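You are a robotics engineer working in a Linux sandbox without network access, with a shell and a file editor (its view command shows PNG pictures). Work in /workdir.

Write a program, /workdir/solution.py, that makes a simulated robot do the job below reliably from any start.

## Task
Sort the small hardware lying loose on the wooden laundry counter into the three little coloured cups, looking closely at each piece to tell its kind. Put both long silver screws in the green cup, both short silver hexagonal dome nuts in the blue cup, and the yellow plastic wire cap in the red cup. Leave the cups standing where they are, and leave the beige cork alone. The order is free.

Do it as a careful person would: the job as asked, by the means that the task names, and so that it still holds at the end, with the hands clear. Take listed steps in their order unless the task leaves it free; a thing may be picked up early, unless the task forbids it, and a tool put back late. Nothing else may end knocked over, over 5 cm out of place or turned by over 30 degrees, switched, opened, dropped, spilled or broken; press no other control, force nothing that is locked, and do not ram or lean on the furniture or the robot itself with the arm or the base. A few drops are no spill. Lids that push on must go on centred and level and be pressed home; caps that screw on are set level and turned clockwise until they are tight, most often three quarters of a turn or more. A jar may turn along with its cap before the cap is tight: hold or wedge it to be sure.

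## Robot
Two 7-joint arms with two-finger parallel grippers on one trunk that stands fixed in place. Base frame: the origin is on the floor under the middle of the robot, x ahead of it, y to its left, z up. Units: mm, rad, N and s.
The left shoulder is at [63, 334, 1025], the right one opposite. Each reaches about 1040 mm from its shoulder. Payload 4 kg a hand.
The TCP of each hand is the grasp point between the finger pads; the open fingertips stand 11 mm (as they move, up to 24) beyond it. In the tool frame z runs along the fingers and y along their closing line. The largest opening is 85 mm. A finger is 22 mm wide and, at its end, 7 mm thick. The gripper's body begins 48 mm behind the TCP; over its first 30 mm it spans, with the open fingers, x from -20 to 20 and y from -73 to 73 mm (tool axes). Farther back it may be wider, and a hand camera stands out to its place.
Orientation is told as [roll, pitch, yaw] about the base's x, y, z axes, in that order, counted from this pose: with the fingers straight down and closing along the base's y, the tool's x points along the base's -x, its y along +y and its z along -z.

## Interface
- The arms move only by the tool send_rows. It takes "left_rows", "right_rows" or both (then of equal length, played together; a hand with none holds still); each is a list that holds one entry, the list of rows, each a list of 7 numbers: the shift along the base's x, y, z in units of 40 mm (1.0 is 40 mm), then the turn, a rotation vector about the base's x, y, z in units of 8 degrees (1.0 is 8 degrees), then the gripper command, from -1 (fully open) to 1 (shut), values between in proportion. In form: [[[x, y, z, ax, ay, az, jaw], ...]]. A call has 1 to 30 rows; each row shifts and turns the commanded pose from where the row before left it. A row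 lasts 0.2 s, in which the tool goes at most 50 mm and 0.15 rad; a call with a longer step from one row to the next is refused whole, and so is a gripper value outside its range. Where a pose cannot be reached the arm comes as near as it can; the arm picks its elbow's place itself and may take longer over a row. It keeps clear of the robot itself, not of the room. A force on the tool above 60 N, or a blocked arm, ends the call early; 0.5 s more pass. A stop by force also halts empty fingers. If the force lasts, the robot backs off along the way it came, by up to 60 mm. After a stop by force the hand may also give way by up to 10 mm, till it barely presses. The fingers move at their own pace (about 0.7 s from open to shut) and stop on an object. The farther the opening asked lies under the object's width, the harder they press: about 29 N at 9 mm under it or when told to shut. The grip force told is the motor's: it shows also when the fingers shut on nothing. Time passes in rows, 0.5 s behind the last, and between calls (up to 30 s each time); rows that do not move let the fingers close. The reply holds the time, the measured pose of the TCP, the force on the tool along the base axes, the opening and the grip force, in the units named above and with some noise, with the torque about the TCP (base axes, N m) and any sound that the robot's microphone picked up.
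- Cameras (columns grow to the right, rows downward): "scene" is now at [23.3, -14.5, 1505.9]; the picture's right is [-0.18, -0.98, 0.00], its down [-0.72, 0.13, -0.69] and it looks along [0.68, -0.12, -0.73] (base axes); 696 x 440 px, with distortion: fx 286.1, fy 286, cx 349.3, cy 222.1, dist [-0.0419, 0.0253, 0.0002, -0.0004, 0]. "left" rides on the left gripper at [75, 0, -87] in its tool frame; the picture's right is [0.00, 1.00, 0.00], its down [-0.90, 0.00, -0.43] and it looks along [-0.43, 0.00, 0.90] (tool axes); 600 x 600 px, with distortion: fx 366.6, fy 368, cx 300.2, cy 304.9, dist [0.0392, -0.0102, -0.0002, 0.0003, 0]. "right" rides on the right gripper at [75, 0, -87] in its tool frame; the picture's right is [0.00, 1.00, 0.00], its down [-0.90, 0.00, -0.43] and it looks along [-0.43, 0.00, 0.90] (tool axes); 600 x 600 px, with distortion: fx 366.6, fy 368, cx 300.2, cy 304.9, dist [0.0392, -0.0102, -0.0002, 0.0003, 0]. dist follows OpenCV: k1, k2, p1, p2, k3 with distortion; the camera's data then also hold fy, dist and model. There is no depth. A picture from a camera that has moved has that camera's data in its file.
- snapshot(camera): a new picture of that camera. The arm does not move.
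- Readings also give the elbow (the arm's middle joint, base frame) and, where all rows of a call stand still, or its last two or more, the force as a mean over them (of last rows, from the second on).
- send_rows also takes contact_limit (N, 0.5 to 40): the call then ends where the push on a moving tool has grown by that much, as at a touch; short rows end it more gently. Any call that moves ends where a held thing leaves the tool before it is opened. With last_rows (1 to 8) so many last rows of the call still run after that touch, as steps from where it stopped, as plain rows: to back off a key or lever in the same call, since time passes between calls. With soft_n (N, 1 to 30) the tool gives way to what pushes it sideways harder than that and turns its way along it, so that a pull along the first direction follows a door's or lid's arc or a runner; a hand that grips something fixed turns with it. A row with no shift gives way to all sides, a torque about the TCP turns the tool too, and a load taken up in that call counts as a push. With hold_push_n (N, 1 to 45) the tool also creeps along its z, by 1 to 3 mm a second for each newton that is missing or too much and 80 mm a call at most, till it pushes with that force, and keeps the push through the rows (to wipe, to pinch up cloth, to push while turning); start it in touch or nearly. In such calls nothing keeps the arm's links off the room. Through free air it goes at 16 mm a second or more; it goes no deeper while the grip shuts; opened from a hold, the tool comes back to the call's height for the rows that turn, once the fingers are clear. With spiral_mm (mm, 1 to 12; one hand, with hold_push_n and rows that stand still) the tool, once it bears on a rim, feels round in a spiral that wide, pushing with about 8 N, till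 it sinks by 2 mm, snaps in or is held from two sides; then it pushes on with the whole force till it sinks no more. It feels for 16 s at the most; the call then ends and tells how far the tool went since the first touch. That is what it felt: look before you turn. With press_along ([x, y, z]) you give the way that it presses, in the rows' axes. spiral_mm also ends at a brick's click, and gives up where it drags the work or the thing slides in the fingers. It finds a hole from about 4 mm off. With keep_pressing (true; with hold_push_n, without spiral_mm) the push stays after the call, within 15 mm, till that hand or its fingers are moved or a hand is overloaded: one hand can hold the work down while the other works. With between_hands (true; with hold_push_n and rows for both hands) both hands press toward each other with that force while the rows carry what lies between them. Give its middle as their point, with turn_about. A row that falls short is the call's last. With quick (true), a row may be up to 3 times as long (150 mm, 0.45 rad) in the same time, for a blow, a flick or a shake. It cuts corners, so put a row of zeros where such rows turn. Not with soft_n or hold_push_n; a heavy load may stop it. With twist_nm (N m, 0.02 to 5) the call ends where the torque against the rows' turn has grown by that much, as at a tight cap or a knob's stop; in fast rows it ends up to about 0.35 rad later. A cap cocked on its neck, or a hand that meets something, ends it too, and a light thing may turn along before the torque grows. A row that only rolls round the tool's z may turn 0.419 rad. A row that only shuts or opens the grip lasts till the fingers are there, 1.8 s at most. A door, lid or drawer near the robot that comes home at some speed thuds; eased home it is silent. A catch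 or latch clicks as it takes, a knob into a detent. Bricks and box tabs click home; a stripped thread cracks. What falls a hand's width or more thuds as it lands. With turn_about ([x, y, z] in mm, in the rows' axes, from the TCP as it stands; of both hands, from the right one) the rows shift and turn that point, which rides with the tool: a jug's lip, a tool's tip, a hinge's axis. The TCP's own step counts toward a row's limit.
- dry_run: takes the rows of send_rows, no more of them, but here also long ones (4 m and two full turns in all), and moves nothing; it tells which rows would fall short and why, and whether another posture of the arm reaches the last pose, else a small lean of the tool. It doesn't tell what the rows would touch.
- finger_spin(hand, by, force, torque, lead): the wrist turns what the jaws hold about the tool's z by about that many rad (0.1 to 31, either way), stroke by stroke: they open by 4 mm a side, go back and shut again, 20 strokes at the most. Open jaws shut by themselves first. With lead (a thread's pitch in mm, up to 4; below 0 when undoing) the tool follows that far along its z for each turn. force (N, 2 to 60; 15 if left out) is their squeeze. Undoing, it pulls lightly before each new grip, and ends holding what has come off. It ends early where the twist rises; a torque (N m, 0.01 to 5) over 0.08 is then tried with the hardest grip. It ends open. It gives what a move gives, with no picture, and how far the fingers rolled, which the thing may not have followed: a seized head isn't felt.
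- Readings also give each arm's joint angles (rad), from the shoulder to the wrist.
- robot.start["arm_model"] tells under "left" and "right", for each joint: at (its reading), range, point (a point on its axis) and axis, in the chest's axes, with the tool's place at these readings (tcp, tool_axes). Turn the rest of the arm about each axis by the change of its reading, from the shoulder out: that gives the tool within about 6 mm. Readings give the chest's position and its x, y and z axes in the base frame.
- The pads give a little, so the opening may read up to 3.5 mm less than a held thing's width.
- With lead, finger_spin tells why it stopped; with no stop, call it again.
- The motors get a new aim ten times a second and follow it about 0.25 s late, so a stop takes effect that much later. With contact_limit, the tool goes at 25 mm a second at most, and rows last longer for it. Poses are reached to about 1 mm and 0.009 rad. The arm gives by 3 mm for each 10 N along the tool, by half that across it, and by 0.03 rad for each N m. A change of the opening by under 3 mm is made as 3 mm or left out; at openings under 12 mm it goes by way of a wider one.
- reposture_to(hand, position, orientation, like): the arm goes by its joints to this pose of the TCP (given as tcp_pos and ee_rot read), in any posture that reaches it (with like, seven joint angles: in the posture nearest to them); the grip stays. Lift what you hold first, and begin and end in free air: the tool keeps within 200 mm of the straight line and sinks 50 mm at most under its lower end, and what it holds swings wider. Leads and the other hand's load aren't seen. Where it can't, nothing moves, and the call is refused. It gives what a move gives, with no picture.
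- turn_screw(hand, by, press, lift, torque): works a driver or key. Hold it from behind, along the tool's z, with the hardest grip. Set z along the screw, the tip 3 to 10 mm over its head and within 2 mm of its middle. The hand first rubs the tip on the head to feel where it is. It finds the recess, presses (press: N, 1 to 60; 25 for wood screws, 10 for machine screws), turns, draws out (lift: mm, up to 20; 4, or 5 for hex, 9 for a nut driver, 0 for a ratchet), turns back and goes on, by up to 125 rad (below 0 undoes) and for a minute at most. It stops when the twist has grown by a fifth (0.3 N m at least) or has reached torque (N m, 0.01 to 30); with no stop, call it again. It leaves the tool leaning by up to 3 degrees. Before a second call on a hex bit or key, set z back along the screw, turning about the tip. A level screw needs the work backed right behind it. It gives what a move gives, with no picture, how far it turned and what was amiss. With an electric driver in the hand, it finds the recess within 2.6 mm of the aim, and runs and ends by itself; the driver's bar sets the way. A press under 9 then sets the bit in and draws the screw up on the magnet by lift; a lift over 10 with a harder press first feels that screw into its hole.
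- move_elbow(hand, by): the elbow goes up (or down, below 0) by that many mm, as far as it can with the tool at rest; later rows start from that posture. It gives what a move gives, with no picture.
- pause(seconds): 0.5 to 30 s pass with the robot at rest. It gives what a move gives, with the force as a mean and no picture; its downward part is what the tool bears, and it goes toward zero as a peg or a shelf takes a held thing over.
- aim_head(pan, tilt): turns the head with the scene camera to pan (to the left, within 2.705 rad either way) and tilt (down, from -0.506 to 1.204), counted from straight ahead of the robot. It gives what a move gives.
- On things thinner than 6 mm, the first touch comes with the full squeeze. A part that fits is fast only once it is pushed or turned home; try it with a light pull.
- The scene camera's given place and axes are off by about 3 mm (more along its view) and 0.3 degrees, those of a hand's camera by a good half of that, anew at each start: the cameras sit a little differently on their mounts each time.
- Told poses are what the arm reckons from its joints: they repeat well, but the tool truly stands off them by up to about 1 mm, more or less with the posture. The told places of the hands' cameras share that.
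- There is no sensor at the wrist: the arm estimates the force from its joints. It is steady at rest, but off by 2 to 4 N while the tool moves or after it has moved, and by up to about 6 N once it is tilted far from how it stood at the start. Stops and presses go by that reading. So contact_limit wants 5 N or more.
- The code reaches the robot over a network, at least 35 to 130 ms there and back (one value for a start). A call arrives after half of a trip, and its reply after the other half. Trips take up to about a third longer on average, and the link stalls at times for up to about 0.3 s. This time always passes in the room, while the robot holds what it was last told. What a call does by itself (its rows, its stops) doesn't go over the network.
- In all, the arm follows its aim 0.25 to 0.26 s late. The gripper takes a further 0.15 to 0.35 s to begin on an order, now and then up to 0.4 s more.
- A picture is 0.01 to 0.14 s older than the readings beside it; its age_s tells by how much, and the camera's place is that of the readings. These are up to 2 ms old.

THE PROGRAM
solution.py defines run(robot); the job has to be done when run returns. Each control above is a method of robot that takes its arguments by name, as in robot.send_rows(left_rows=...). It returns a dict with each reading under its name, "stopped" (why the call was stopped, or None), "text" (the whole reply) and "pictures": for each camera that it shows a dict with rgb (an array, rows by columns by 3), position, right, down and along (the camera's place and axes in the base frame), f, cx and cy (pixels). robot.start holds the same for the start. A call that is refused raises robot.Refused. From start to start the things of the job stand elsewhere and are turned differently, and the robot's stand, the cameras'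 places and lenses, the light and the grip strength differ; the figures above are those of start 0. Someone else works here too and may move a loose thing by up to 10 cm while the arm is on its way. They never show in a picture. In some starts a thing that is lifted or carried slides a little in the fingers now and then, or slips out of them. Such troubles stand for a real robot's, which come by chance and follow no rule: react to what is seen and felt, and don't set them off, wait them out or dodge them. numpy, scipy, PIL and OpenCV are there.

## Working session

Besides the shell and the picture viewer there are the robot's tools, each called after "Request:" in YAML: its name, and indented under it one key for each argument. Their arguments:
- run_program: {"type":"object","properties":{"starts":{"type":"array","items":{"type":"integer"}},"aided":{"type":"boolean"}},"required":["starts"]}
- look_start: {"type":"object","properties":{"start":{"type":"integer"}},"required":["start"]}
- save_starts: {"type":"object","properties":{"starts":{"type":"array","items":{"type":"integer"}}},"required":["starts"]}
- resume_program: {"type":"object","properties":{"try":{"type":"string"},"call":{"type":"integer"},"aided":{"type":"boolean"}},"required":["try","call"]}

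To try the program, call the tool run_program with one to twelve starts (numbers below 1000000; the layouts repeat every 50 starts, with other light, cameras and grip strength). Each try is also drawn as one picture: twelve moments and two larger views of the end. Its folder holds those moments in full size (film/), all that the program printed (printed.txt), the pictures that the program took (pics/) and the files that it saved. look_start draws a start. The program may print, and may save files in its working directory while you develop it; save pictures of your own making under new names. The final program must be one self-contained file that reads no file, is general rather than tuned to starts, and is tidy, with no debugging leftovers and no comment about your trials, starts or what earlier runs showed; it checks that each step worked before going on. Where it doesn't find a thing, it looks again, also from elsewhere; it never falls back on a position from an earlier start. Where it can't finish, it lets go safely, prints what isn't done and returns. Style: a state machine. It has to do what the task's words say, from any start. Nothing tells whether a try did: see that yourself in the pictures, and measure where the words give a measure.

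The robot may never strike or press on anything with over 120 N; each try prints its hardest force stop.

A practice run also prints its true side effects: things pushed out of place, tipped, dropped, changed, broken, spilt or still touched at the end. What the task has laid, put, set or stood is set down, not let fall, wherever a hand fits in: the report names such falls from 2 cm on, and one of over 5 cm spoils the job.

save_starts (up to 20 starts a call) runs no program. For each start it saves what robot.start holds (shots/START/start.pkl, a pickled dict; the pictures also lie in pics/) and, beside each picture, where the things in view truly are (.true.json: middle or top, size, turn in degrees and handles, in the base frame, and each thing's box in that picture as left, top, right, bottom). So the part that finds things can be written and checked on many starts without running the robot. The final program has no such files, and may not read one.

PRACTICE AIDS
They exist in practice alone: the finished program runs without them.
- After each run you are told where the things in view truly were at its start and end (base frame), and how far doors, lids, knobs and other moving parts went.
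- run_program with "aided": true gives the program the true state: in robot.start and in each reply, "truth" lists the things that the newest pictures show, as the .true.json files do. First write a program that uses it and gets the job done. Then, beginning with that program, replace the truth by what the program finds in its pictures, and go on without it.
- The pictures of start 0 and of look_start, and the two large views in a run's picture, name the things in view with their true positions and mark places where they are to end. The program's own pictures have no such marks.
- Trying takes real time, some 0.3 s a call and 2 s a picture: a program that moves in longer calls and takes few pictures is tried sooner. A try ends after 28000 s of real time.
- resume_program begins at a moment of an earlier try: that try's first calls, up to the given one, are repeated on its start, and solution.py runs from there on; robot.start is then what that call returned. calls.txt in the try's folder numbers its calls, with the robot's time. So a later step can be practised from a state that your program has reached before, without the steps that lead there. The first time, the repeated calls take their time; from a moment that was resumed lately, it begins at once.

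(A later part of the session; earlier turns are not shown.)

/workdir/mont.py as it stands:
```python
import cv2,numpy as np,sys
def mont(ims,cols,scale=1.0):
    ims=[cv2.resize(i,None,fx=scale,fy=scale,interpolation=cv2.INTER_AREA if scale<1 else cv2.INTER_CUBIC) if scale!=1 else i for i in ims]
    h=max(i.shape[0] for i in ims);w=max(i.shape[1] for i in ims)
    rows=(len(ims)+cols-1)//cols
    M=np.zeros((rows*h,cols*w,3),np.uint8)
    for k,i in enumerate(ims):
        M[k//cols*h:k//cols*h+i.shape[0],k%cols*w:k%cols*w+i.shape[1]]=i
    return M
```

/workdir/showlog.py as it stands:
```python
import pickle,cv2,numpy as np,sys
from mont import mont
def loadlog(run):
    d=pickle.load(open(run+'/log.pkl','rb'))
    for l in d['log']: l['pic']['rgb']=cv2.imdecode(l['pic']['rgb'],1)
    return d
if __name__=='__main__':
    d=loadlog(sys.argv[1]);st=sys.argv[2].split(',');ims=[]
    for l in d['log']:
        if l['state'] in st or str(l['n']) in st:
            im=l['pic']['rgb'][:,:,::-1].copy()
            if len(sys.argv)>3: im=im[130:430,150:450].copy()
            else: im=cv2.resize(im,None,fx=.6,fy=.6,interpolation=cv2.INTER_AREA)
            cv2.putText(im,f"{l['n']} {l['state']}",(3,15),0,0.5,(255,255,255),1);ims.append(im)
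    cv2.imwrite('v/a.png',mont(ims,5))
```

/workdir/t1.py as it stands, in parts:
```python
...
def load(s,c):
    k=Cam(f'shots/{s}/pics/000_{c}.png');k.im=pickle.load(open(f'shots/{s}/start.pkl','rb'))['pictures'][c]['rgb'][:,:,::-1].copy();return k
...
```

Request:
run_program:
  starts: [2,10,12,25,1,3]
  aided: true

```text
start 2: the program ran to its end; ended at 174 s after 118 calls; force stops 0; side effects: none; picture: runs/009_start2/film.png
truly, at the start (base frame, mm): wood screw middle [581.0, -89.0, 903.0], turned 4.0 degrees; muffin cup middle [664.0, -141.0, 916.0], turned 18.0 degrees; wood screw middle [504.0, -330.0, 903.0], turned 130.0 degrees; cap nut middle [608.0, -390.0, 906.0], turned -178.0 degrees; muffin cup middle [745.0, -47.0, 916.0], turned 169.0 degrees; cap nut middle [514.0, 205.0, 906.0], turned -4.0 degrees; wire cap middle [551.0, -115.0, 911.0], turned -34.0 degrees; muffin cup middle [632.0, 70.0, 916.0], turned -131.0 degrees; cork middle [602.0, 180.0, 915.0], turned 90.0 degrees; empty root soda can middle [560.0, -510.0, 961.0], turned 120.0 degrees; empty lime fizz can middle [560.0, -600.0, 961.0], turned 90.0 degrees
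truly, at the end (base frame, mm): wood screw middle [665.0, -142.0, 909.0], turned -64.0 degrees; muffin cup middle [664.0, -141.0, 916.0], turned 18.0 degrees; muffin cup middle [745.0, -47.0, 916.0], turned 169.0 degrees; cap nut middle [747.0, -46.0, 910.0], turned -8.0 degrees; wire cap middle [633.0, 72.0, 915.0], turned -26.0 degrees; muffin cup middle [632.0, 70.0, 916.0], turned -131.0 degrees; shelf pins drawer middle [349.0, -622.0, 1229.0], slid to 0.0 (shut 0.0, open 100.0); nuts drawer middle [349.0, -622.0, 1162.0], slid to 0.0 (shut 0.0, open 100.0); magnets drawer middle [112.0, -623.0, 1162.0], slid to 0.0 (shut 0.0, open 100.0); empty root soda can middle [560.0, -510.0, 961.0], turned 120.0 degrees; wednesday morning slider middle [272.0, -681.0, 935.0], slid to 0.0 (shut 0.0, open 42.0); empty lime fizz can middle [560.0, -600.0, 961.0], turned 90.0 degrees
truly, parts that move: shelf pins drawer slides from 0 (shut) to 100 (open) mm: 0 at the start, 0 to 0 on the way, 0 at the end; nuts drawer slides from 0 (shut) to 100 (open) mm: 0 at the start, 0 to 0 on the way, 0 at the end; wednesday morning slider slides from 0 (shut) to 42 (open) mm: 0 at the start, 0 to 0 on the way, 0 at the end; peg drawer slides from 0 (shut) to 450 (open) mm: 0 at the start, 0 to 0 on the way, 0 at the end; iron heat dial turns from 0 (shut) to 270 (open) degrees: 0 at the start, 0 to 0 on the way, 0 at the end; tumble dryer start button slides from 0 (shut) to 2 (open) mm: -0 at the start, -0 to -0 on the way, -0 at the end; tumble dryer power button slides from 0 (shut) to 2 (open) mm: -0 at the start, -0 to -0 on the way, -0 at the end; tumble dryer program dial turns from 0 (shut) to 315 (open) degrees: -0 at the start, -0 to -0 on the way, -0 at the end

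start 10: the program ran to its end; ended at 163 s after 116 calls; force stops 0; side effects: muffin cup was dropped, not set down; picture: runs/009_start10/film.png
truly, at the start (base frame, mm): wood screw middle [730.0, -236.0, 903.0], turned 109.0 degrees; muffin cup middle [491.0, -133.0, 916.0], turned -128.0 degrees; wood screw middle [588.0, -80.0, 903.0], turned 75.0 degrees; cap nut middle [719.0, -271.0, 906.0], turned 164.0 degrees; muffin cup middle [730.0, -106.0, 916.0], turned -164.0 degrees; cap nut middle [586.0, 255.0, 906.0], turned 9.0 degrees; wire cap middle [559.0, 169.0, 911.0], turned -44.0 degrees; muffin cup middle [617.0, 92.0, 916.0], turned -98.0 degrees; cork middle [660.0, 251.0, 915.0], turned 90.0 degrees
truly, at the end (base frame, mm): wood screw middle [491.0, -139.0, 912.0], turned 105.0 degrees; muffin cup middle [491.0, -133.0, 916.0], turned -128.0 degrees; wood screw middle [492.0, -133.0, 911.0], turned 116.0 degrees; muffin cup middle [689.0, -123.0, 916.0], turned -171.0 degrees; cap nut middle [695.0, -138.0, 918.0], turned 11.0 degrees; wire cap middle [617.0, 92.0, 915.0], turned -54.0 degrees; muffin cup middle [617.0, 92.0, 916.0], turned -98.0 degrees; shelf pin middle [315.0, -600.0, 1217.0], turned 176.0 degrees; cap nut middle [315.0, -600.0, 1155.0], turned -177.0 degrees; felt pad middle [315.0, -600.0, 1283.0], turned 177.0 degrees; door bumper middle [264.0, -600.0, 1153.0], turned 177.0 degrees; felt pad middle [383.0, -600.0, 1283.0], turned 178.0 degrees; shelf pins drawer middle [349.0, -622.0, 1229.0], slid to 0.0 (shut 0.0, open 100.0); felt pad middle [349.0, -618.0, 1283.0], turned 179.0 degrees; nuts drawer middle [349.0, -622.0, 1162.0], slid to 0.0 (shut 0.0, open 100.0); wire caps drawer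 middle [230.0, -622.0, 1229.0], slid to 0.0 (shut 0.0, open 100.0)
truly, parts that move: shelf pins drawer slides from 0 (shut) to 100 (open) mm: 0 at the start, 0 to 0 on the way, 0 at the end; nuts drawer slides from 0 (shut) to 100 (open) mm: 0 at the start, 0 to 0 on the way, 0 at the end; felt pads drawer slides from 0 (shut) to 100 (open) mm: 0 at the start, 0 to 0 on the way, 0 at the end; bumpers drawer slides from 0 (shut) to 100 (open) mm: 0 at the start, 0 to 0 on the way, 0 at the end; wednesday morning slider slides from 0 (shut) to 42 (open) mm: 0 at the start, 0 to 0 on the way, 0 at the end; peg drawer slides from 0 (shut) to 450 (open) mm: 0 at the start, 0 to 0 on the way, 0 at the end; iron heat dial turns from 0 (shut) to 270 (open) degrees: 0 at the start, 0 to 0 on the way, 0 at the end; tumble dryer start button slides from 0 (shut) to 2 (open) mm: -0 at the start, -0 to -0 on the way, -0 at the end

start 12: the program ran to its end; ended at 175 s after 118 calls; force stops 0; side effects: none; picture: runs/009_start12/film.png
truly, at the start (base frame, mm): wood screw middle [705.0, -450.0, 903.0], turned -45.0 degrees; muffin cup middle [771.0, -298.0, 916.0], turned -44.0 degrees; wood screw middle [626.0, -379.0, 903.0], turned 41.0 degrees; cap nut middle [612.0, -487.0, 906.0], turned -31.0 degrees; muffin cup middle [702.0, -128.0, 916.0], turned 37.0 degrees; cap nut middle [528.0, -132.0, 906.0], turned 42.0 degrees; wire cap middle [466.0, -193.0, 911.0], turned -7.0 degrees; muffin cup middle [639.0, -36.0, 916.0], turned -84.0 degrees; empty root soda can middle [510.0, -560.0, 961.0], turned 120.0 degrees; cork middle [610.0, 55.0, 915.0], turned 90.0 degrees; empty lime fizz can middle [510.0, -650.0, 961.0], turned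 90.0 degrees; rechargeable battery middle [670.0, -521.0, 907.0], turned 90.0 degrees; rechargeable battery middle [670.0, -556.0, 907.0], turned 98.0 degrees
truly, at the end (base frame, mm): wood screw middle [776.0, -297.0, 911.0], turned 1.0 degrees; muffin cup middle [771.0, -298.0, 916.0], turned -44.0 degrees; cap nut middle [703.0, -128.0, 923.0], turned -12.0 degrees; muffin cup middle [702.0, -128.0, 916.0], turned 37.0 degrees; cap nut middle [702.0, -128.0, 910.0], turned 48.0 degrees; wire cap middle [641.0, -36.0, 915.0], turned 15.0 degrees; muffin cup middle [639.0, -36.0, 916.0], turned -84.0 degrees; nuts drawer middle [299.0, -672.0, 1162.0], slid to 0.0 (shut 0.0, open 100.0); empty root soda can middle [510.0, -560.0, 961.0], turned 120.0 degrees; empty lime fizz can middle [510.0, -650.0, 961.0], turned 90.0 degrees
truly, parts that move: nuts drawer slides from 0 (shut) to 100 (open) mm: 0 at the start, 0 to 0 on the way, 0 at the end; friday morning slider slides from 0 (shut) to 42 (open) mm: 0 at the start, 0 to 0 on the way, 0 at the end; wednesday morning slider slides from 0 (shut) to 42 (open) mm: 0 at the start, 0 to 0 on the way, 0 at the end; peg drawer slides from 0 (shut) to 450 (open) mm: 0 at the start, 0 to 0 on the way, 0 at the end; iron heat dial turns from 0 (shut) to 270 (open) degrees: 0 at the start, 0 to 0 on the way, 0 at the end; tumble dryer start button slides from 0 (shut) to 2 (open) mm: -0 at the start, -0 to -0 on the way, -0 at the end; tumble dryer power button slides from 0 (shut) to 2 (open) mm: -0 at the start, -0 to -0 on the way, -0 at the end; left minus contact slides from 0 (shut) to 4 (open) mm: -0 at the start, -0 to -0 on the way, -0 at the end

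start 25: the program ran to its end; ended at 169 s after 118 calls; force stops 0; side effects: none; picture: runs/009_start25/film.png
truly, at the start (base frame, mm): wood screw middle [495.0, -32.0, 903.0], turned -40.0 degrees; muffin cup middle [601.0, -312.0, 916.0], turned 12.0 degrees; wood screw middle [443.0, -80.0, 903.0], turned -49.0 degrees; cap nut middle [592.0, -486.0, 906.0], turned -136.0 degrees; muffin cup middle [647.0, -206.0, 916.0], turned -119.0 degrees; cap nut middle [495.0, 24.0, 906.0], turned 151.0 degrees; wire cap middle [451.0, -219.0, 911.0], turned 79.0 degrees; muffin cup middle [578.0, -44.0, 916.0], turned -16.0 degrees; empty root soda can middle [510.0, -560.0, 961.0], turned 120.0 degrees; empty lime fizz can middle [510.0, -650.0, 961.0], turned 90.0 degrees; nuts drawer middle [299.0, -673.0, 1162.0], slid to 0.0 (shut 0.0, open 100.0); shelf pins drawer middle [299.0, -673.0, 1229.0], slid to 0.0 (shut 0.0, open 100.0); rechargeable battery middle [670.0, -521.0, 907.0], turned 90.0 degrees; rechargeable battery middle [670.0, -556.0, 907.0], turned 98.0 degrees; door bumper middle [214.0, -650.0, 1153.0], turned 177.0 degrees; felt pad middle [265.0, -650.0, 1283.0], turned 177.0 degrees
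truly, at the end (base frame, mm): wood screw middle [601.0, -312.0, 907.0], turned -77.0 degrees; muffin cup middle [601.0, -312.0, 916.0], turned 12.0 degrees; wood screw middle [603.0, -308.0, 911.0], turned -87.0 degrees; cap nut middle [647.0, -206.0, 923.0], turned -138.0 degrees; muffin cup middle [647.0, -206.0, 916.0], turned -119.0 degrees; cap nut middle [646.0, -205.0, 910.0], turned 103.0 degrees; wire cap middle [578.0, -44.0, 915.0], turned 92.0 degrees; muffin cup middle [578.0, -44.0, 916.0], turned -16.0 degrees; shelf pins drawer middle [299.0, -673.0, 1229.0], slid to 0.0 (shut 0.0, open 100.0); nuts drawer middle [299.0, -673.0, 1162.0], slid to 0.0 (shut 0.0, open 100.0); empty root soda can middle [510.0, -560.0, 961.0], turned 120.0 degrees; empty lime fizz can middle [510.0, -650.0, 961.0], turned 90.0 degrees
truly, parts that move: nuts drawer slides from 0 (shut) to 100 (open) mm: 0 at the start, 0 to 0 on the way, 0 at the end; shelf pins drawer slides from 0 (shut) to 100 (open) mm: 0 at the start, 0 to 0 on the way, 0 at the end; felt pads drawer slides from 0 (shut) to 100 (open) mm: 0 at the start, 0 to 0 on the way, 0 at the end; wire caps drawer slides from 0 (shut) to 100 (open) mm: 0 at the start, 0 to 0 on the way, 0 at the end; bumpers drawer slides from 0 (shut) to 100 (open) mm: 0 at the start, 0 to 0 on the way, 0 at the end; peg drawer slides from 0 (shut) to 450 (open) mm: 0 at the start, 0 to 0 on the way, 0 at the end; iron heat dial turns from 0 (shut) to 270 (open) degrees: 0 at the start, 0 to 0 on the way, 0 at the end; tumble dryer start button slides from 0 (shut) to 2 (open) mm: -0 at the start, -0 to -0 on the way, -0 at the end

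start 1: the program ran to its end; ended at 167 s after 118 calls; force stops 0; side effects: none; picture: runs/009_start1/film.png
truly, at the start (base frame, mm): wood screw middle [520.0, -294.0, 903.0], turned -63.0 degrees; muffin cup middle [598.0, -237.0, 916.0], turned 34.0 degrees; wood screw middle [627.0, -46.0, 903.0], turned -18.0 degrees; cap nut middle [704.0, -244.0, 906.0], turned -16.0 degrees; muffin cup middle [638.0, -116.0, 916.0], turned 92.0 degrees; cap nut middle [681.0, -11.0, 906.0], turned 22.0 degrees; wire cap middle [492.0, -55.0, 911.0], turned -74.0 degrees; muffin cup middle [602.0, 68.0, 916.0], turned 141.0 degrees; cork middle [587.0, 180.0, 915.0], turned 90.0 degrees; cap nut middle [315.0, -600.0, 1155.0], turned -177.0 degrees; shelf pin middle [315.0, -600.0, 1217.0], turned 176.0 degrees; nuts drawer middle [349.0, -622.0, 1162.0], slid to 0.0 (shut 0.0, open 100.0); felt pad middle [383.0, -600.0, 1283.0], turned 178.0 degrees; empty root soda can middle [560.0, -510.0, 961.0], turned 120.0 degrees; felt pad middle [315.0, -600.0, 1283.0], turned 177.0 degrees; shelf pins drawer middle [349.0, -622.0, 1229.0], slid to 0.0 (shut 0.0, open 100.0)
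truly, at the end (base frame, mm): wood screw middle [598.0, -243.0, 911.0], turned 105.0 degrees; muffin cup middle [598.0, -237.0, 916.0], turned 34.0 degrees; wood screw middle [597.0, -235.0, 910.0], turned -76.0 degrees; cap nut middle [647.0, -108.0, 912.0], turned -50.0 degrees; muffin cup middle [638.0, -116.0, 916.0], turned 92.0 degrees; cap nut middle [635.0, -118.0, 910.0], turned -39.0 degrees; wire cap middle [601.0, 68.0, 915.0], turned -65.0 degrees; muffin cup middle [602.0, 68.0, 916.0], turned 141.0 degrees; cap nut middle [315.0, -600.0, 1155.0], turned -177.0 degrees; shelf pin middle [383.0, -600.0, 1217.0], turned 177.0 degrees; felt pad middle [383.0, -600.0, 1283.0], turned 178.0 degrees; shelf pins drawer middle [349.0, -622.0, 1229.0], slid to 0.0 (shut 0.0, open 100.0); nuts drawer middle [349.0, -622.0, 1162.0], slid to 0.0 (shut 0.0, open 100.0); felt pads drawer middle [349.0, -622.0, 1295.0], slid to 0.0 (shut 0.0, open 100.0); bumpers drawer middle [230.0, -622.0, 1162.0], slid to 0.0 (shut 0.0, open 100.0); screws drawer middle [349.0, -622.0, 1362.0], slid to 0.0 (shut 0.0, open 100.0)
truly, parts that move: nuts drawer slides from 0 (shut) to 100 (open) mm: 0 at the start, 0 to 0 on the way, 0 at the end; shelf pins drawer slides from 0 (shut) to 100 (open) mm: 0 at the start, 0 to 0 on the way, 0 at the end; wire caps drawer slides from 0 (shut) to 100 (open) mm: 0 at the start, 0 to 0 on the way, 0 at the end; felt pads drawer slides from 0 (shut) to 100 (open) mm: 0 at the start, 0 to 0 on the way, 0 at the end; bumpers drawer slides from 0 (shut) to 100 (open) mm: 0 at the start, 0 to 0 on the way, 0 at the end; screws drawer slides from 0 (shut) to 100 (open) mm: 0 at the start, 0 to 0 on the way, 0 at the end; peg drawer slides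 from 0 (shut) to 450 (open) mm: 0 at the start, 0 to 0 on the way, 0 at the end; iron heat dial turns from 0 (shut) to 270 (open) degrees: 0 at the start, 0 to 0 on the way, 0 at the end

start 3: the program ran to its end; ended at 62 s after 42 calls; force stops 0; side effects: none; picture: runs/009_start3/film.png
truly, at the start (base frame, mm): wood screw middle [527.0, -230.0, 903.0], turned -101.0 degrees; muffin cup middle [807.0, -361.0, 916.0], turned -15.0 degrees; wood screw middle [474.0, 5.0, 903.0], turned 63.0 degrees; cap nut middle [718.0, -420.0, 906.0], turned -120.0 degrees; muffin cup middle [823.0, -157.0, 916.0], turned 170.0 degrees; cap nut middle [794.0, 50.0, 906.0], turned 18.0 degrees; wire cap middle [710.0, -150.0, 911.0], turned -66.0 degrees; muffin cup middle [624.0, -91.0, 916.0], turned -80.0 degrees; cork middle [725.0, 180.0, 915.0], turned 90.0 degrees; spare drawer knob middle [264.0, -600.0, 1292.0], turned 175.0 degrees; wire cap middle [196.0, -600.0, 1226.0], turned -179.0 degrees; door bumper middle [196.0, -600.0, 1153.0], turned 178.0 degrees; spare drawer knob middle [196.0, -600.0, 1292.0], turned 177.0 degrees; shelf pins drawer middle [349.0, -622.0, 1229.0], slid to 0.0 (shut 0.0, open 100.0); nuts drawer middle [349.0, -622.0, 1162.0], slid to 0.0 (shut 0.0, open 100.0); wire caps drawer middle [230.0, -622.0, 1229.0], slid to 0.0 (shut 0.0, open 100.0)
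truly, at the end (base frame, mm): wood screw middle [527.0, -230.0, 903.0], turned -101.0 degrees; muffin cup middle [807.0, -361.0, 916.0], turned -15.0 degrees; wood screw middle [474.0, 5.0, 903.0], turned 63.0 degrees; cap nut middle [718.0, -420.0, 906.0], turned -120.0 degrees; muffin cup middle [823.0, -157.0, 916.0], turned 170.0 degrees; cap nut middle [794.0, 50.0, 906.0], turned 18.0 degrees; wire cap middle [710.0, -150.0, 911.0], turned -66.0 degrees; muffin cup middle [624.0, -91.0, 916.0], turned -80.0 degrees; cap nut middle [315.0, -600.0, 1155.0], turned -177.0 degrees; felt pad middle [315.0, -600.0, 1283.0], turned 177.0 degrees; felt pad middle [383.0, -600.0, 1283.0], turned 178.0 degrees; shelf pins drawer middle [349.0, -622.0, 1229.0], slid to 0.0 (shut 0.0, open 100.0); felt pad middle [349.0, -618.0, 1283.0], turned 179.0 degrees; nuts drawer middle [349.0, -622.0, 1162.0], slid to 0.0 (shut 0.0, open 100.0); door bumper middle [196.0, -600.0, 1153.0], turned 178.0 degrees; wire caps drawer middle [230.0, -622.0, 1229.0], slid to 0.0 (shut 0.0, open 100.0)
truly, parts that move: shelf pins drawer slides from 0 (shut) to 100 (open) mm: 0 at the start, 0 to 0 on the way, 0 at the end; nuts drawer slides from 0 (shut) to 100 (open) mm: 0 at the start, 0 to 0 on the way, 0 at the end; wire caps drawer slides from 0 (shut) to 100 (open) mm: 0 at the start, 0 to 0 on the way, 0 at the end; bumpers drawer slides from 0 (shut) to 100 (open) mm: 0 at the start, 0 to 0 on the way, 0 at the end; felt pads drawer slides from 0 (shut) to 100 (open) mm: 0 at the start, 0 to 0 on the way, 0 at the end; peg drawer slides from 0 (shut) to 450 (open) mm: 0 at the start, 0 to 0 on the way, 0 at the end; iron heat dial turns from 0 (shut) to 270 (open) degrees: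 0 at the start, 0 to 0 on the way, 0 at the end; tumble dryer start button slides from 0 (shut) to 2 (open) mm: -0 at the start, -0 to -0 on the way, -0 at the end
```

```bash
cd /workdir; grep -h "release \|touch" runs/009_start{2,10,12}/printed.txt | cut -c1-150; grep -n -B6 -A12 "STATE RELEASE" runs/009_start10/printed.txt | cut -c1-130 | sed -n 1,200p | grep -A12 "RELEASE.*nut"; echo; cut -c1-200 runs/009_start3/printed.txt | tail -32
```

```text
   touch [ 0.01  0.09 -1.09 -0.   -0.   -0.01]
   release [747.54 -45.88 923.83   0.39   0.19   0.08] [ 0.21  0.21 -1.19  0.01  0.    0.01] fall 17.1
   touch [-0.52 -0.26 -0.37  0.    0.   -0.  ]
   release [ 663.6  -141.05  917.39    0.57    0.06    0.02] [-0.28 -0.2  -0.45 -0.   -0.   -0.  ] fall 11.9
   touch [-0.34 -0.07 -0.9  -0.   -0.    0.  ]
   release [632.59  70.53 919.75   0.61   0.07   0.05] [-0.17  0.3  -0.44  0.    0.    0.  ] fall 11.3
   touch [-0.84 -0.13 -0.1   0.   -0.   -0.  ]
   release [ 663.18 -140.8   916.33    0.3     0.      0.  ] [ 0.65 -0.04 -0.83 -0.    0.    0.  ] fall 11.0
   touch [-0.2  0.9 -1.  -0.   0.   0. ]
   release [744.07 -46.48 926.14   0.13   0.17   0.07] [-0.32  0.56  0.33  0.   -0.01  0.  ] fall 21.1
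   touch [-0.27  0.01 -0.68 -0.   -0.01 -0.  ]
   release [ 732.21 -105.06  922.42    0.32    0.11    0.04] [-0.29  0.71  0.25 -0.   -0.    0.  ] fall 16.1
   touch [ 0.1   0.04 -0.58  0.    0.    0.  ]
   release [618.27  92.89 918.79   0.65   0.07   0.05] [ 0.01 -0.35  0.11 -0.    0.    0.  ] fall 10.5
   touch [-0.01 -0.35  0.   -0.01 -0.   -0.  ]
   release [ 491.21 -133.27  916.35    0.43    0.      0.  ] [ 0.41 -0.07 -0.35 -0.    0.   -0.  ] fall 11.4
   touch [ 0.56 -0.59 -0.17 -0.   -0.   -0.01]
   release [ 492.38 -133.4   918.38    0.43    0.03    0.01] [-0.2   0.09 -0.16 -0.    0.01  0.01] fall 11.9
   touch [ 0.13  0.28 -0.5   0.    0.    0.  ]
   release [ 729.94 -105.76  924.03    0.32    0.09    0.03] [ 0.41  0.08  0.17  0.    0.   -0.  ] fall 18.2
   touch [ 0.2 -0.1 -0.5  0.   0.   0. ]
   release [ 702.21 -128.08  922.4     0.3     0.      0.  ] [ 0.18  0.03 -0.3  -0.   -0.    0.  ] fall 16.1
   touch [ 0.57 -0.14 -0.2   0.   -0.   -0.  ]
   release [639.45 -36.03 919.11   0.73   0.03   0.01] [ 1.14  0.49 -0.4   0.    0.   -0.01] fall 9.9
   touch [ 0.06  0.07  0.2  -0.   -0.   -0.  ]
   release [ 772.49 -297.92  916.71   -1.53    0.12    0.01] [ 0.23  0.51 -0.33  0.    0.   -0.  ] fall 11.6
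   touch [ 0.35 -0.35  0.2   0.   -0.   -0.  ]
   release [ 772.86 -298.05  916.9     1.35    0.15    0.01] [ 0.47  0.18 -0.32  0.    0.    0.  ] fall 11.7
   touch [-0.25 -0.2  -0.4  -0.    0.   -0.  ]
   release [ 701.83 -128.27  922.63    0.3     0.      0.  ] [ 0.53 -0.35  0.07  0.01 -0.   -0.  ] fall 16.6
31:STATE RELEASE 28 nut[586. 255.]
32-  #29 send t52.6 r [730.1, -107.3, 967.5] w15.1 F[0.0, 0.6, -1.7] q[0.29, 1.01, -0.12, 0.48, 0.11, 1.53, -0.03] el[403.0, -233.
33-  #30 send t54.2 r [729.2, -105.3, 946.5] w15.1 F[0.9, -0.2, -1.3] q[0.29, 1.01, -0.12, 0.56, 0.11, 1.46, -0.04] el[402.0, -234
34-   release [ 732.21 -105.06  922.42    0.32    0.11    0.04] [-0.29  0.71  0.25 -0.   -0.    0.  ] fall 16.1
35-  #31 send t55.4 r [729.4, -105.4, 946.1] w19.9 F[0.0, -0.4, -0.4] q[0.29, 1.01, -0.12, 0.55, 0.11, 1.47, -0.03] el[402.0, -232
36-  #32 send t56.3 r [729.5, -106.7, 968.6] w19.9 F[1.3, 0.2, -0.7] q[0.29, 1.01, -0.13, 0.49, 0.1, 1.53, -0.02] el[402.0, -233.0
37-STATE CONFIRM 33 nut[586. 255.]
38-  #34 send t58.0 r [691.1, -118.7, 1068.8] w19.9 F[1.2, -1.1, -2.5] q[0.29, 0.88, -0.13, 0.42, 0.1, 1.72, -0.02] el[373.0, -241
39-  #35 send t59.6 r [679.2, -105.8, 1067.2] w85.1 F[1.2, -0.7, -0.4] q[0.38, 0.71, -0.04, 0.78, 0.13, 1.42, -0.41] el[318.0, -23
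40-STATE CHOOSE 36 nut[586. 255.]
41-STATE INSPECT 36 cap[559. 169.]
42-   plan cap left [559.   169.   900.    -0.24   0.     0.  ] 1.9
43-   plan cap right [559.97 170.01 901.1    0.8    0.07   0.07] 1.9
--
143:STATE RELEASE 108 nut[ 719. -271.]
144-  #109 send t152.9 r [727.6, -106.2, 967.2] w10.1 F[1.0, -0.9, -0.8] q[0.32, 1.05, -0.03, 0.38, 0.03, 1.62, -0.01] el[409.0, -
145-  #110 send t154.6 r [728.2, -106.3, 948.1] w0.0 F[0.2, -0.2, -0.3] q[0.32, 1.04, -0.03, 0.48, 0.03, 1.53, -0.0] el[406.0, -22
146-   release [ 729.94 -105.76  924.03    0.32    0.09    0.03] [ 0.41  0.08  0.17  0.    0.   -0.  ] fall 18.2
147-release: the nut slipped out
148-STATE RECOVER 110 nut[ 719. -271.]
149-  #111 send t156.0 r [728.2, -106.2, 948.0] w29.1 F[0.3, -0.1, -0.7] q[0.32, 1.04, -0.03, 0.48, 0.03, 1.53, -0.0] el[406.0, -2
150-  #112 send t157.6 r [680.6, -122.5, 1069.1] w29.1 F[1.4, -0.4, -1.8] q[0.31, 0.87, -0.04, 0.44, 0.03, 1.74, -0.0] el[368.0, -
151-  #113 send t159.4 r [679.4, -105.4, 1068.5] w85.1 F[0.5, -1.3, -1.3] q[0.41, 0.71, 0.04, 0.78, 0.06, 1.42, -0.37] el[314.0, -
152-STATE CHOOSE 114 nut[ 719. -271.]
153-STATE FINISH 114 nut[ 719. -271.]
154-  #115 send t161.8 r [457.4, -279.7, 1193.9] w85.1 F[1.1, 0.2, -0.2] q[0.18, 0.15, 0.06, 1.23, 0.0, 1.67, -0.12] el[122.0, -32
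155-  #116 repo t163.4 r [310.0, -350.1, 1213.4] w85.1 F[1.0, -0.1, -0.3] q[-0.09, -0.13, -0.0, 1.44, -0.0, 1.83, 0.09] el[6.0, -3

   plan nut right [797.35  53.72 906.52   0.84   0.36   0.28] 7.1
  #29 send t46.6 r [781.4, 60.5, 1064.5] w85.2 F[0.9, 2.0, 3.0] q[0.59, 0.96, 0.03, 0.44, 0.22, 1.18, -0.6] el[350.0, -143.0, 1265.0]  
STATE CHOOSE 30 nut[794.  50.]
STATE INSPECT 30 nut[794.  50.]
   plan nut left [798.79  48.98 903.77  -0.21   0.34  -0.07] 10.4
   plan nut right [797.35  53.72 906.52   0.84   0.36   0.28] 7.1
  #31 send t48.5 r [780.5, 60.0, 1066.5] w85.2 F[-0.3, 2.1, 3.6] q[0.59, 0.96, 0.03, 0.45, 0.22, 1.18, -0.61] el[349.0, -144.0, 1267.0]  
STATE CHOOSE 32 nut[794.  50.]
STATE INSPECT 32 nut[794.  50.]
   plan nut left [798.79  48.98 903.77  -0.21   0.34  -0.07] 10.4
   plan nut right [797.35  53.72 906.52   0.84   0.36   0.28] 7.1
  #33 send t50.3 r [781.2, 60.9, 1062.9] w85.2 F[-2.0, 2.4, 2.2] q[0.59, 0.97, 0.03, 0.43, 0.23, 1.19, -0.6] el[351.0, -141.0, 1263.0]  
STATE CHOOSE 34 nut[794.  50.]
STATE INSPECT 34 nut[794.  50.]
   plan nut left [798.79  48.98 903.77  -0.21   0.34  -0.07] 10.4
   plan nut right [797.35  53.72 906.52   0.84   0.36   0.28] 7.1
  #35 send t52.1 r [781.6, 60.1, 1064.5] w85.2 F[-1.3, 2.3, 1.4] q[0.58, 0.97, 0.03, 0.41, 0.22, 1.2, -0.6] el[353.0, -143.0, 1261.0]  
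STATE CHOOSE 36 nut[794.  50.]
STATE INSPECT 36 nut[794.  50.]
   plan nut left [798.79  48.98 903.77  -0.21   0.34  -0.07] 10.4
   plan nut right [797.35  53.72 906.52   0.84   0.36   0.28] 7.1
  #37 send t54.8 r [780.9, 59.9, 1064.6] w85.2 F[1.2, 2.8, 1.7] q[0.59, 0.96, 0.03, 0.45, 0.22, 1.18, -0.61] el[349.0, -143.0, 1267.0]  
STATE CHOOSE 38 nut[794.  50.]
STATE INSPECT 38 nut[794.  50.]
   plan nut left [798.79  48.98 903.77  -0.21   0.34  -0.07] 10.4
   plan nut right [797.35  53.72 906.52   0.84   0.36   0.28] 7.1
  #39 send t56.6 r [781.1, 61.2, 1064.9] w85.2 F[0.4, 1.4, 0.9] q[0.59, 0.96, 0.03, 0.44, 0.22, 1.18, -0.61] el[350.0, -143.0, 1266.0]  
STATE CHOOSE 40 nut[794.  50.]
STATE FINISH 40 nut[794.  50.]
  #41 send t60.5 r [458.4, -280.2, 1194.8] w85.2 F[-0.4, 1.0, 2.2] q[0.13, 0.15, 0.0, 1.22, 0.01, 1.67, -0.12] el[123.0, -327.0, 1441.0]  
  #42 repo t62.0 r [309.9, -350.0, 1214.2] w85.2 F[0.4, 0.8, 0.7] q[-0.08, -0.13, -0.0, 1.44, 0.0, 1.83, 0.08] el[7.0, -331.0, 1442.0]  
END                                                                                                                                                                                                     
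```

```bash
cd /workdir; python3 showlog.py runs/009_start10 APPROACH,CARRY,RELEASE,CONFIRM c; cat trace.py; python3 trace.py runs/009_start10
```

```text
from showlog import *
for run in sys.argv[1:]:
    d=loadlog(run);print(run);known=[]
    for l in d['log']:
        for t in l['truth'] or []:
            if t['name'] in('muffin cup',) :
                c=np.array(t['centre'])
                if not any(np.linalg.norm(c-k)<2.5 for k in known):
                    known.append(c)
                    if len(known)>3: print('  ',l['n'],l['state'],t['name'],c,t['tilt'])
runs/009_start10
   114 RECOVER muffin cup [ 689. -123.  916.] 0
```

View /workdir/v/a.png

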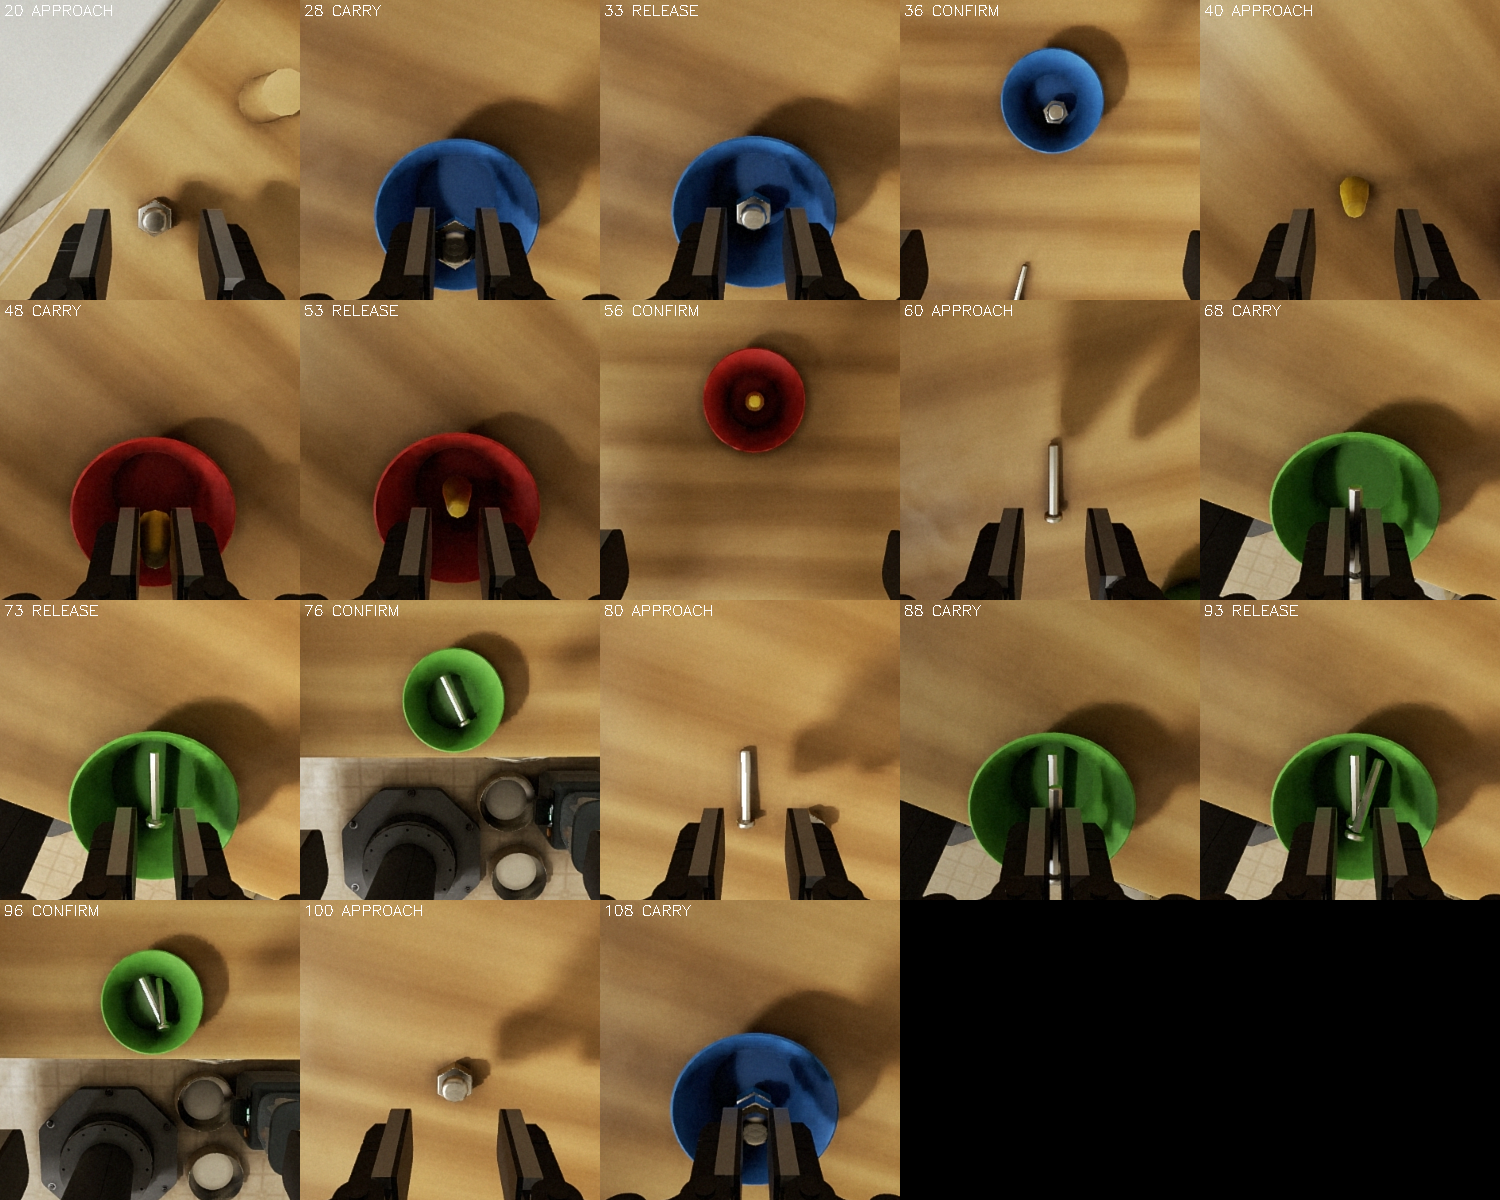

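```bash
cd /workdir; sed -n 126,146p runs/009_start10/printed.txt | cut -c1-110; grep -h "w1[0-4]\.\|w[5-9]\.[0-9]" runs/009_start{2,12,25,1}/printed.txt | cut -c1-70 | awk '{print $1,$8}' | tr '\n' ' '; sed -n 100,112p runs/009_start10/calls.txt | cut -c1-250
```

```text
   plan nut left [ 719.  -271.   900.    -0.8    0.     0. ] 2002.1
   plan nut right [ 719.   -271.    900.      0.24    0.      0.  ] 0.5
  #97 send t139.3 r [667.5, -271.6, 1067.3] w84.8 F[0.7, -0.5, 0.5] q[0.11, 0.56, 0.0, 1.06, 0.03, 1.28, -0.11
STATE APPROACH 98 nut[ 719. -271.]
   plan nut left [ 719.  -271.   900.    -0.8    0.     0. ] 2002.1
   plan nut right [ 719.   -271.    900.      0.24    0.      0.  ] 0.5
  #99 send t141.9 r [719.1, -270.9, 965.6] w30.8 F[2.3, 0.0, -0.7] q[0.08, 0.97, -0.03, 0.56, 0.02, 1.61, 0.14
STATE GRASP 100 nut[ 719. -271.]
  #101 send t143.0 r [718.3, -270.3, 949.1] w30.8 F[0.9, -0.7, -0.6] q[0.08, 0.97, -0.03, 0.61, 0.03, 1.56, 0.
  #102 send t144.5 r [719.4, -270.7, 928.0] w30.8 F[1.4, -0.7, -0.2] q[0.08, 0.98, -0.04, 0.67, 0.03, 1.49, 0.
  #103 send t146.8 r [719.1, -270.8, 923.5] w30.8 F[0.8, -1.5, 0.8] q[0.08, 0.98, -0.04, 0.68, 0.03, 1.48, 0.1
   touch [ 0.13  0.28 -0.5   0.    0.    0.  ]
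  #104 send t147.5 r [719.1, -270.8, 925.3] w30.8 F[0.3, -0.9, -2.2] q[0.08, 0.97, -0.04, 0.68, 0.03, 1.48, 0.
  #105 send t148.7 r [719.1, -270.8, 925.3] w15.1 F[0.3, -0.9, -2.2] q[0.08, 0.97, -0.04, 0.68, 0.03, 1.48, 0.
  #106 send t150.0 r [718.9, -271.2, 966.7] w15.1 F[0.7, 0.4, -0.9] q[0.08, 0.97, -0.03, 0.55, 0.03, 1.62, 0.1
STATE CARRY 106 nut[ 719. -271.]
  #107 send t152.1 r [728.5, -106.6, 966.3] w10.1 F[0.2, 0.0, 0.2] q[0.32, 1.06, -0.03, 0.37, 0.03, 1.63, -0.0
STATE RELEASE 108 nut[ 719. -271.]
  #109 send t152.9 r [727.6, -106.2, 967.2] w10.1 F[1.0, -0.9, -0.8] q[0.32, 1.05, -0.03, 0.38, 0.03, 1.62, -0
  #110 send t154.6 r [728.2, -106.3, 948.1] w0.0 F[0.2, -0.2, -0.3] q[0.32, 1.04, -0.03, 0.48, 0.03, 1.53, -0.
   release [ 729.94 -105.76  924.03    0.32    0.09    0.03] [ 0.41  0.08  0.17  0.    0.   -0.  ] fall 18.2
#51 w12.9 #52 w12.9 #54 w12.9 #65 w12.0 #66 w12.0 #67 w10.8 #69 w10.8 #70 w10.8 #91 w12.9 #92 w12.9 #94 w12.9 #45 w12.1 #46 w12.1 #47 w12.1 #49 w12.1 #50 w12.1 #71 w12.9 #72 w12.9 #74 w12.9 #91 w12.9 #92 w12.9 #94 w12.9 #51 w12.7 #52 w12.7 #54 w12.7 #71 w12.7 #72 w12.7 #74 w12.7 #85 w12.0 #86 w12.0 #87 w12.0 #89 w12.0 #90 w12.0 #51 w12.8 #52 w12.8 #54 w12.8 #65 w12.0 #66 w12.0 #67 w12.0 #69 w12.0 #70 w12.0 #111 w12.8 #112 w12.8 #114 w12.8 100 142.0 s snapshot
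101 143.0 s send_rows
102 144.5 s send_rows
103 146.8 s send_rows
104 147.5 s send_rows
105 148.7 s send_rows
106 150.0 s send_rows
107 152.1 s send_rows
108 152.1 s snapshot
109 152.9 s send_rows
110 154.6 s send_rows
111 156.0 s send_rows
112 157.6 s send_rows
```

```bash
cd /workdir; cat > fing.py <<'E'
from showlog import *
import glob
# finger silhouettes in APPROACH pictures: tip row, centre column, gap
for run in sorted(glob.glob('runs/00[789]_*')):
    d=loadlog(run);out=[]
    for l in d['log']:
        if l['state']=='APPROACH':
            p=l['pic'];im=p['rgb'].astype(float);w=l['opening']
            dark=(im[...,0]-im[...,2])<25
            c=int(round(p['cx']));k=p['f']/125
            tops=[]
            for s in(-1,1):
                col=int(c+s*(w/2+3.5)*k); tops.append(310+np.argmax(dark[310:380,col-3:col+4].all(1)))
            r=int(np.mean(tops))+6
            L=c-20-np.argmax(dark[r,c-20::-1]);R=c+20+np.argmax(dark[r,c+20:])
            out.append(f"{l['cam'][0]} w{w:.0f} v{(np.mean(tops)-p['cy'])/p['fy']*125:.1f} u{((L+R)/2-p['cx'])/k:.1f} g{(R-L)/k-w:.1f}")
    print(run[5:],' | '.join(out))
E
python3 fing.py
```

```text
007_start19 l w29 v15.5 u-0.2 g2.9 | r w22 v1.7 u-0.1 g-8.4 | r w22 v1.7 u-0.1 g-8.1 | r w31 v14.0 u-0.1 g1.4 | r w31 v13.3 u-0.2 g0.3 | r w32 v13.6 u-0.2 g0.8 | r w22 v18.4 u-0.2 g2.5
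008_start10 r w32 v7.0 u-20.7 g23.3 | r w29 v1.7 u-0.1 g-15.5 | r w22 v8.5 u-0.1 g-8.8 | r w32 v1.7 u-0.1 g-18.0
008_start11 r w31 v12.6 u0.8 g0.9 | r w22 v12.4 u1.1 g0.5 | r w30 v9.4 u-0.1 g-16.1 | l w22 v17.2 u-1.1 g2.4 | l w31 v14.0 u-0.9 g1.8
008_start12 r w31 v7.0 u-0.1 g-17.6 | r w30 v1.7 u-0.1 g-16.0 | r w22 v7.0 u-0.1 g-8.2 | r w21 v10.1 u0.6 g1.1 | r w31 v7.0 u-43.9 g70.1
008_start2 r w31 v10.2 u-0.1 g-17.2 | r w22 v14.3 u1.0 g1.6 | r w29 v1.7 u-0.1 g-15.6 | r w22 v1.7 u-45.8 g83.4 | r w31 v1.7 u-0.1 g-17.7
008_start25 r w31 v11.8 u-2.5 g-0.0 | r w22 v11.9 u-2.5 g0.9 | r w22 v12.6 u-2.5 g0.8 | r w29 v6.8 u-0.1 g-15.5 | r w29 v11.9 u-2.3 g0.1 | r w32 v6.8 u-0.1 g-18.1
008_start27 r w32 v12.4 u-0.2 g1.6 | r w29 v22.5 u-0.2 g5.1 | r w22 v13.1 u-0.4 g1.2 | r w22 v1.7 u27.0 g45.5 | r w31 v19.6 u-0.2 g4.3
009_start1 r w31 v12.8 u0.8 g0.5 | r w22 v12.3 u0.8 g0.6 | r w29 v12.6 u0.6 g0.5 | r w31 v20.2 u0.8 g5.0 | r w22 v10.1 u-38.1 g79.0
009_start10 r w32 v12.9 u1.6 g1.8 | r w29 v1.7 u-0.1 g-15.2 | r w22 v7.3 u-0.1 g-8.5 | r w22 v1.7 u-46.6 g84.6 | r w31 v1.7 u-0.1 g-17.2
009_start12 r w31 v7.5 u-0.1 g-17.6 | r w30 v1.7 u-0.1 g-16.0 | r w21 v7.0 u-0.1 g-7.8 | r w22 v7.7 u46.8 g85.6 | r w31 v6.8 u-0.1 g-17.2
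009_start2 r w31 v10.2 u-0.1 g-17.2 | r w22 v15.0 u0.8 g1.9 | r w29 v1.7 u-0.1 g-15.2 | r w22 v1.7 u-45.2 g82.4 | r w31 v1.7 u-0.1 g-17.7
009_start25 r w31 v11.8 u-2.1 g-0.0 | r w22 v12.6 u-2.5 g0.4 | r w22 v13.1 u-2.5 g0.8 | r w29 v6.8 u-0.1 g-15.5 | r w31 v7.0 u-0.1 g-17.6
009_start3 
```

```bash
cd /workdir; cat > fing2.py <<'E'
from showlog import *
import glob
ims=[]
for run in sorted(glob.glob('runs/00[789]_*'))[:12]:
    d=loadlog(run);k=0
    for l in d['log']:
        if l['state']=='APPROACH' and k<2:
            k+=1
            p=l['pic'];im=p['rgb'][:,:,::-1].copy();w=l['opening']
            im=cv2.resize(im[270:430,210:390],None,fx=2,fy=2,interpolation=cv2.INTER_CUBIC)
            R=np.array([[0,1,0],[-.9013,0,-.4332],[-.4332,0,.9013]])
            for s in(-1,1):
                for y in (w/2,w/2+7):
                  for x,z in((11,24),(-11,24),(11,5)):
                    c=R@(np.array([x,s*y,z])-[75,0,-87]);u=p['cx']+p['f']*c[0]/c[2];v=p['cy']+p['fy']*c[1]/c[2]
                    cv2.circle(im,(int((u-210+.5)*2),int((v-270+.5)*2)),2,(0,255,0),-1)
            cv2.putText(im,f"{run[5:]} {w}",(3,15),0,0.5,(255,255,255),1);ims.append(im)
cv2.imwrite('v/a.png',mont(ims[:20],5))
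E
python3 fing2.py; cat start0/pics/000_left.json; python3 -c "
import pickle;d=pickle.load(open('shots/0/start.pkl','rb'));print(d.keys());print(d['text'][:1500])"
```

```text
{"position": [294.8, 66.9, 1264.1], "right": [0.0033, 1.0, 0.0006], "down": [0.9031, -0.0032, 0.4295], "along": [0.4295, -0.0009, -0.9031], "f": 366.6, "cx": 300.2, "cy": 304.9, "fy": 368.0, "dist": [0.0392, -0.0102, -0.0002, 0.0003, 0], "model": "radial", "age_s": 0.105}dict_keys(['stopped', 'text', 'clock', 'left_tcp_pos', 'left_ee_rot', 'left_force', 'left_moment', 'left_gripper_width', 'left_grip_force', 'left_joint angles', 'left_elbow', 'right_tcp_pos', 'right_ee_rot', 'right_force', 'right_moment', 'right_gripper_width', 'right_grip_force', 'right_joint angles', 'right_elbow', 'chest position', 'chest axes', 'head pan, tilt', 'pictures', 'arm_model'])
clock: 0.0
left_tcp_pos: [369.5, 66.6, 1176.9]
left_ee_rot: [0.0, 0.001, -0.002]
left_force: [0.0, 0.0, 0.0]
left_moment: [0.0, 0.0, 0.0]
left_gripper_width: 85.1
left_grip_force: 0.0
left_joint angles: [0.607, 0.237, -0.134, 1.168, 0.031, 1.74, 2.412]
left_elbow: [144.1, 278.0, 1434.1]
right_tcp_pos: [402.0, -223.7, 1123.0]
right_ee_rot: [0.001, -0.003, 0.0]
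right_force: [0.0, 0.0, 0.0]
right_moment: [0.0, 0.0, 0.0]
right_gripper_width: 85.1
right_grip_force: 0.1
right_joint angles: [-0.695, 0.36, -1.405, 1.478, 0.356, 1.597, 2.452]
right_elbow: [162.1, -429.0, 1421.0]
chest position: [-0.0, 0.1, 1024.7]
chest axes: [[1.0, 0.0004, 0.0], [-0.0004, 1.0, 0.0], [0.0, 0.0, 1.0]]
head pan, tilt: [-0.182, 0.813]
```

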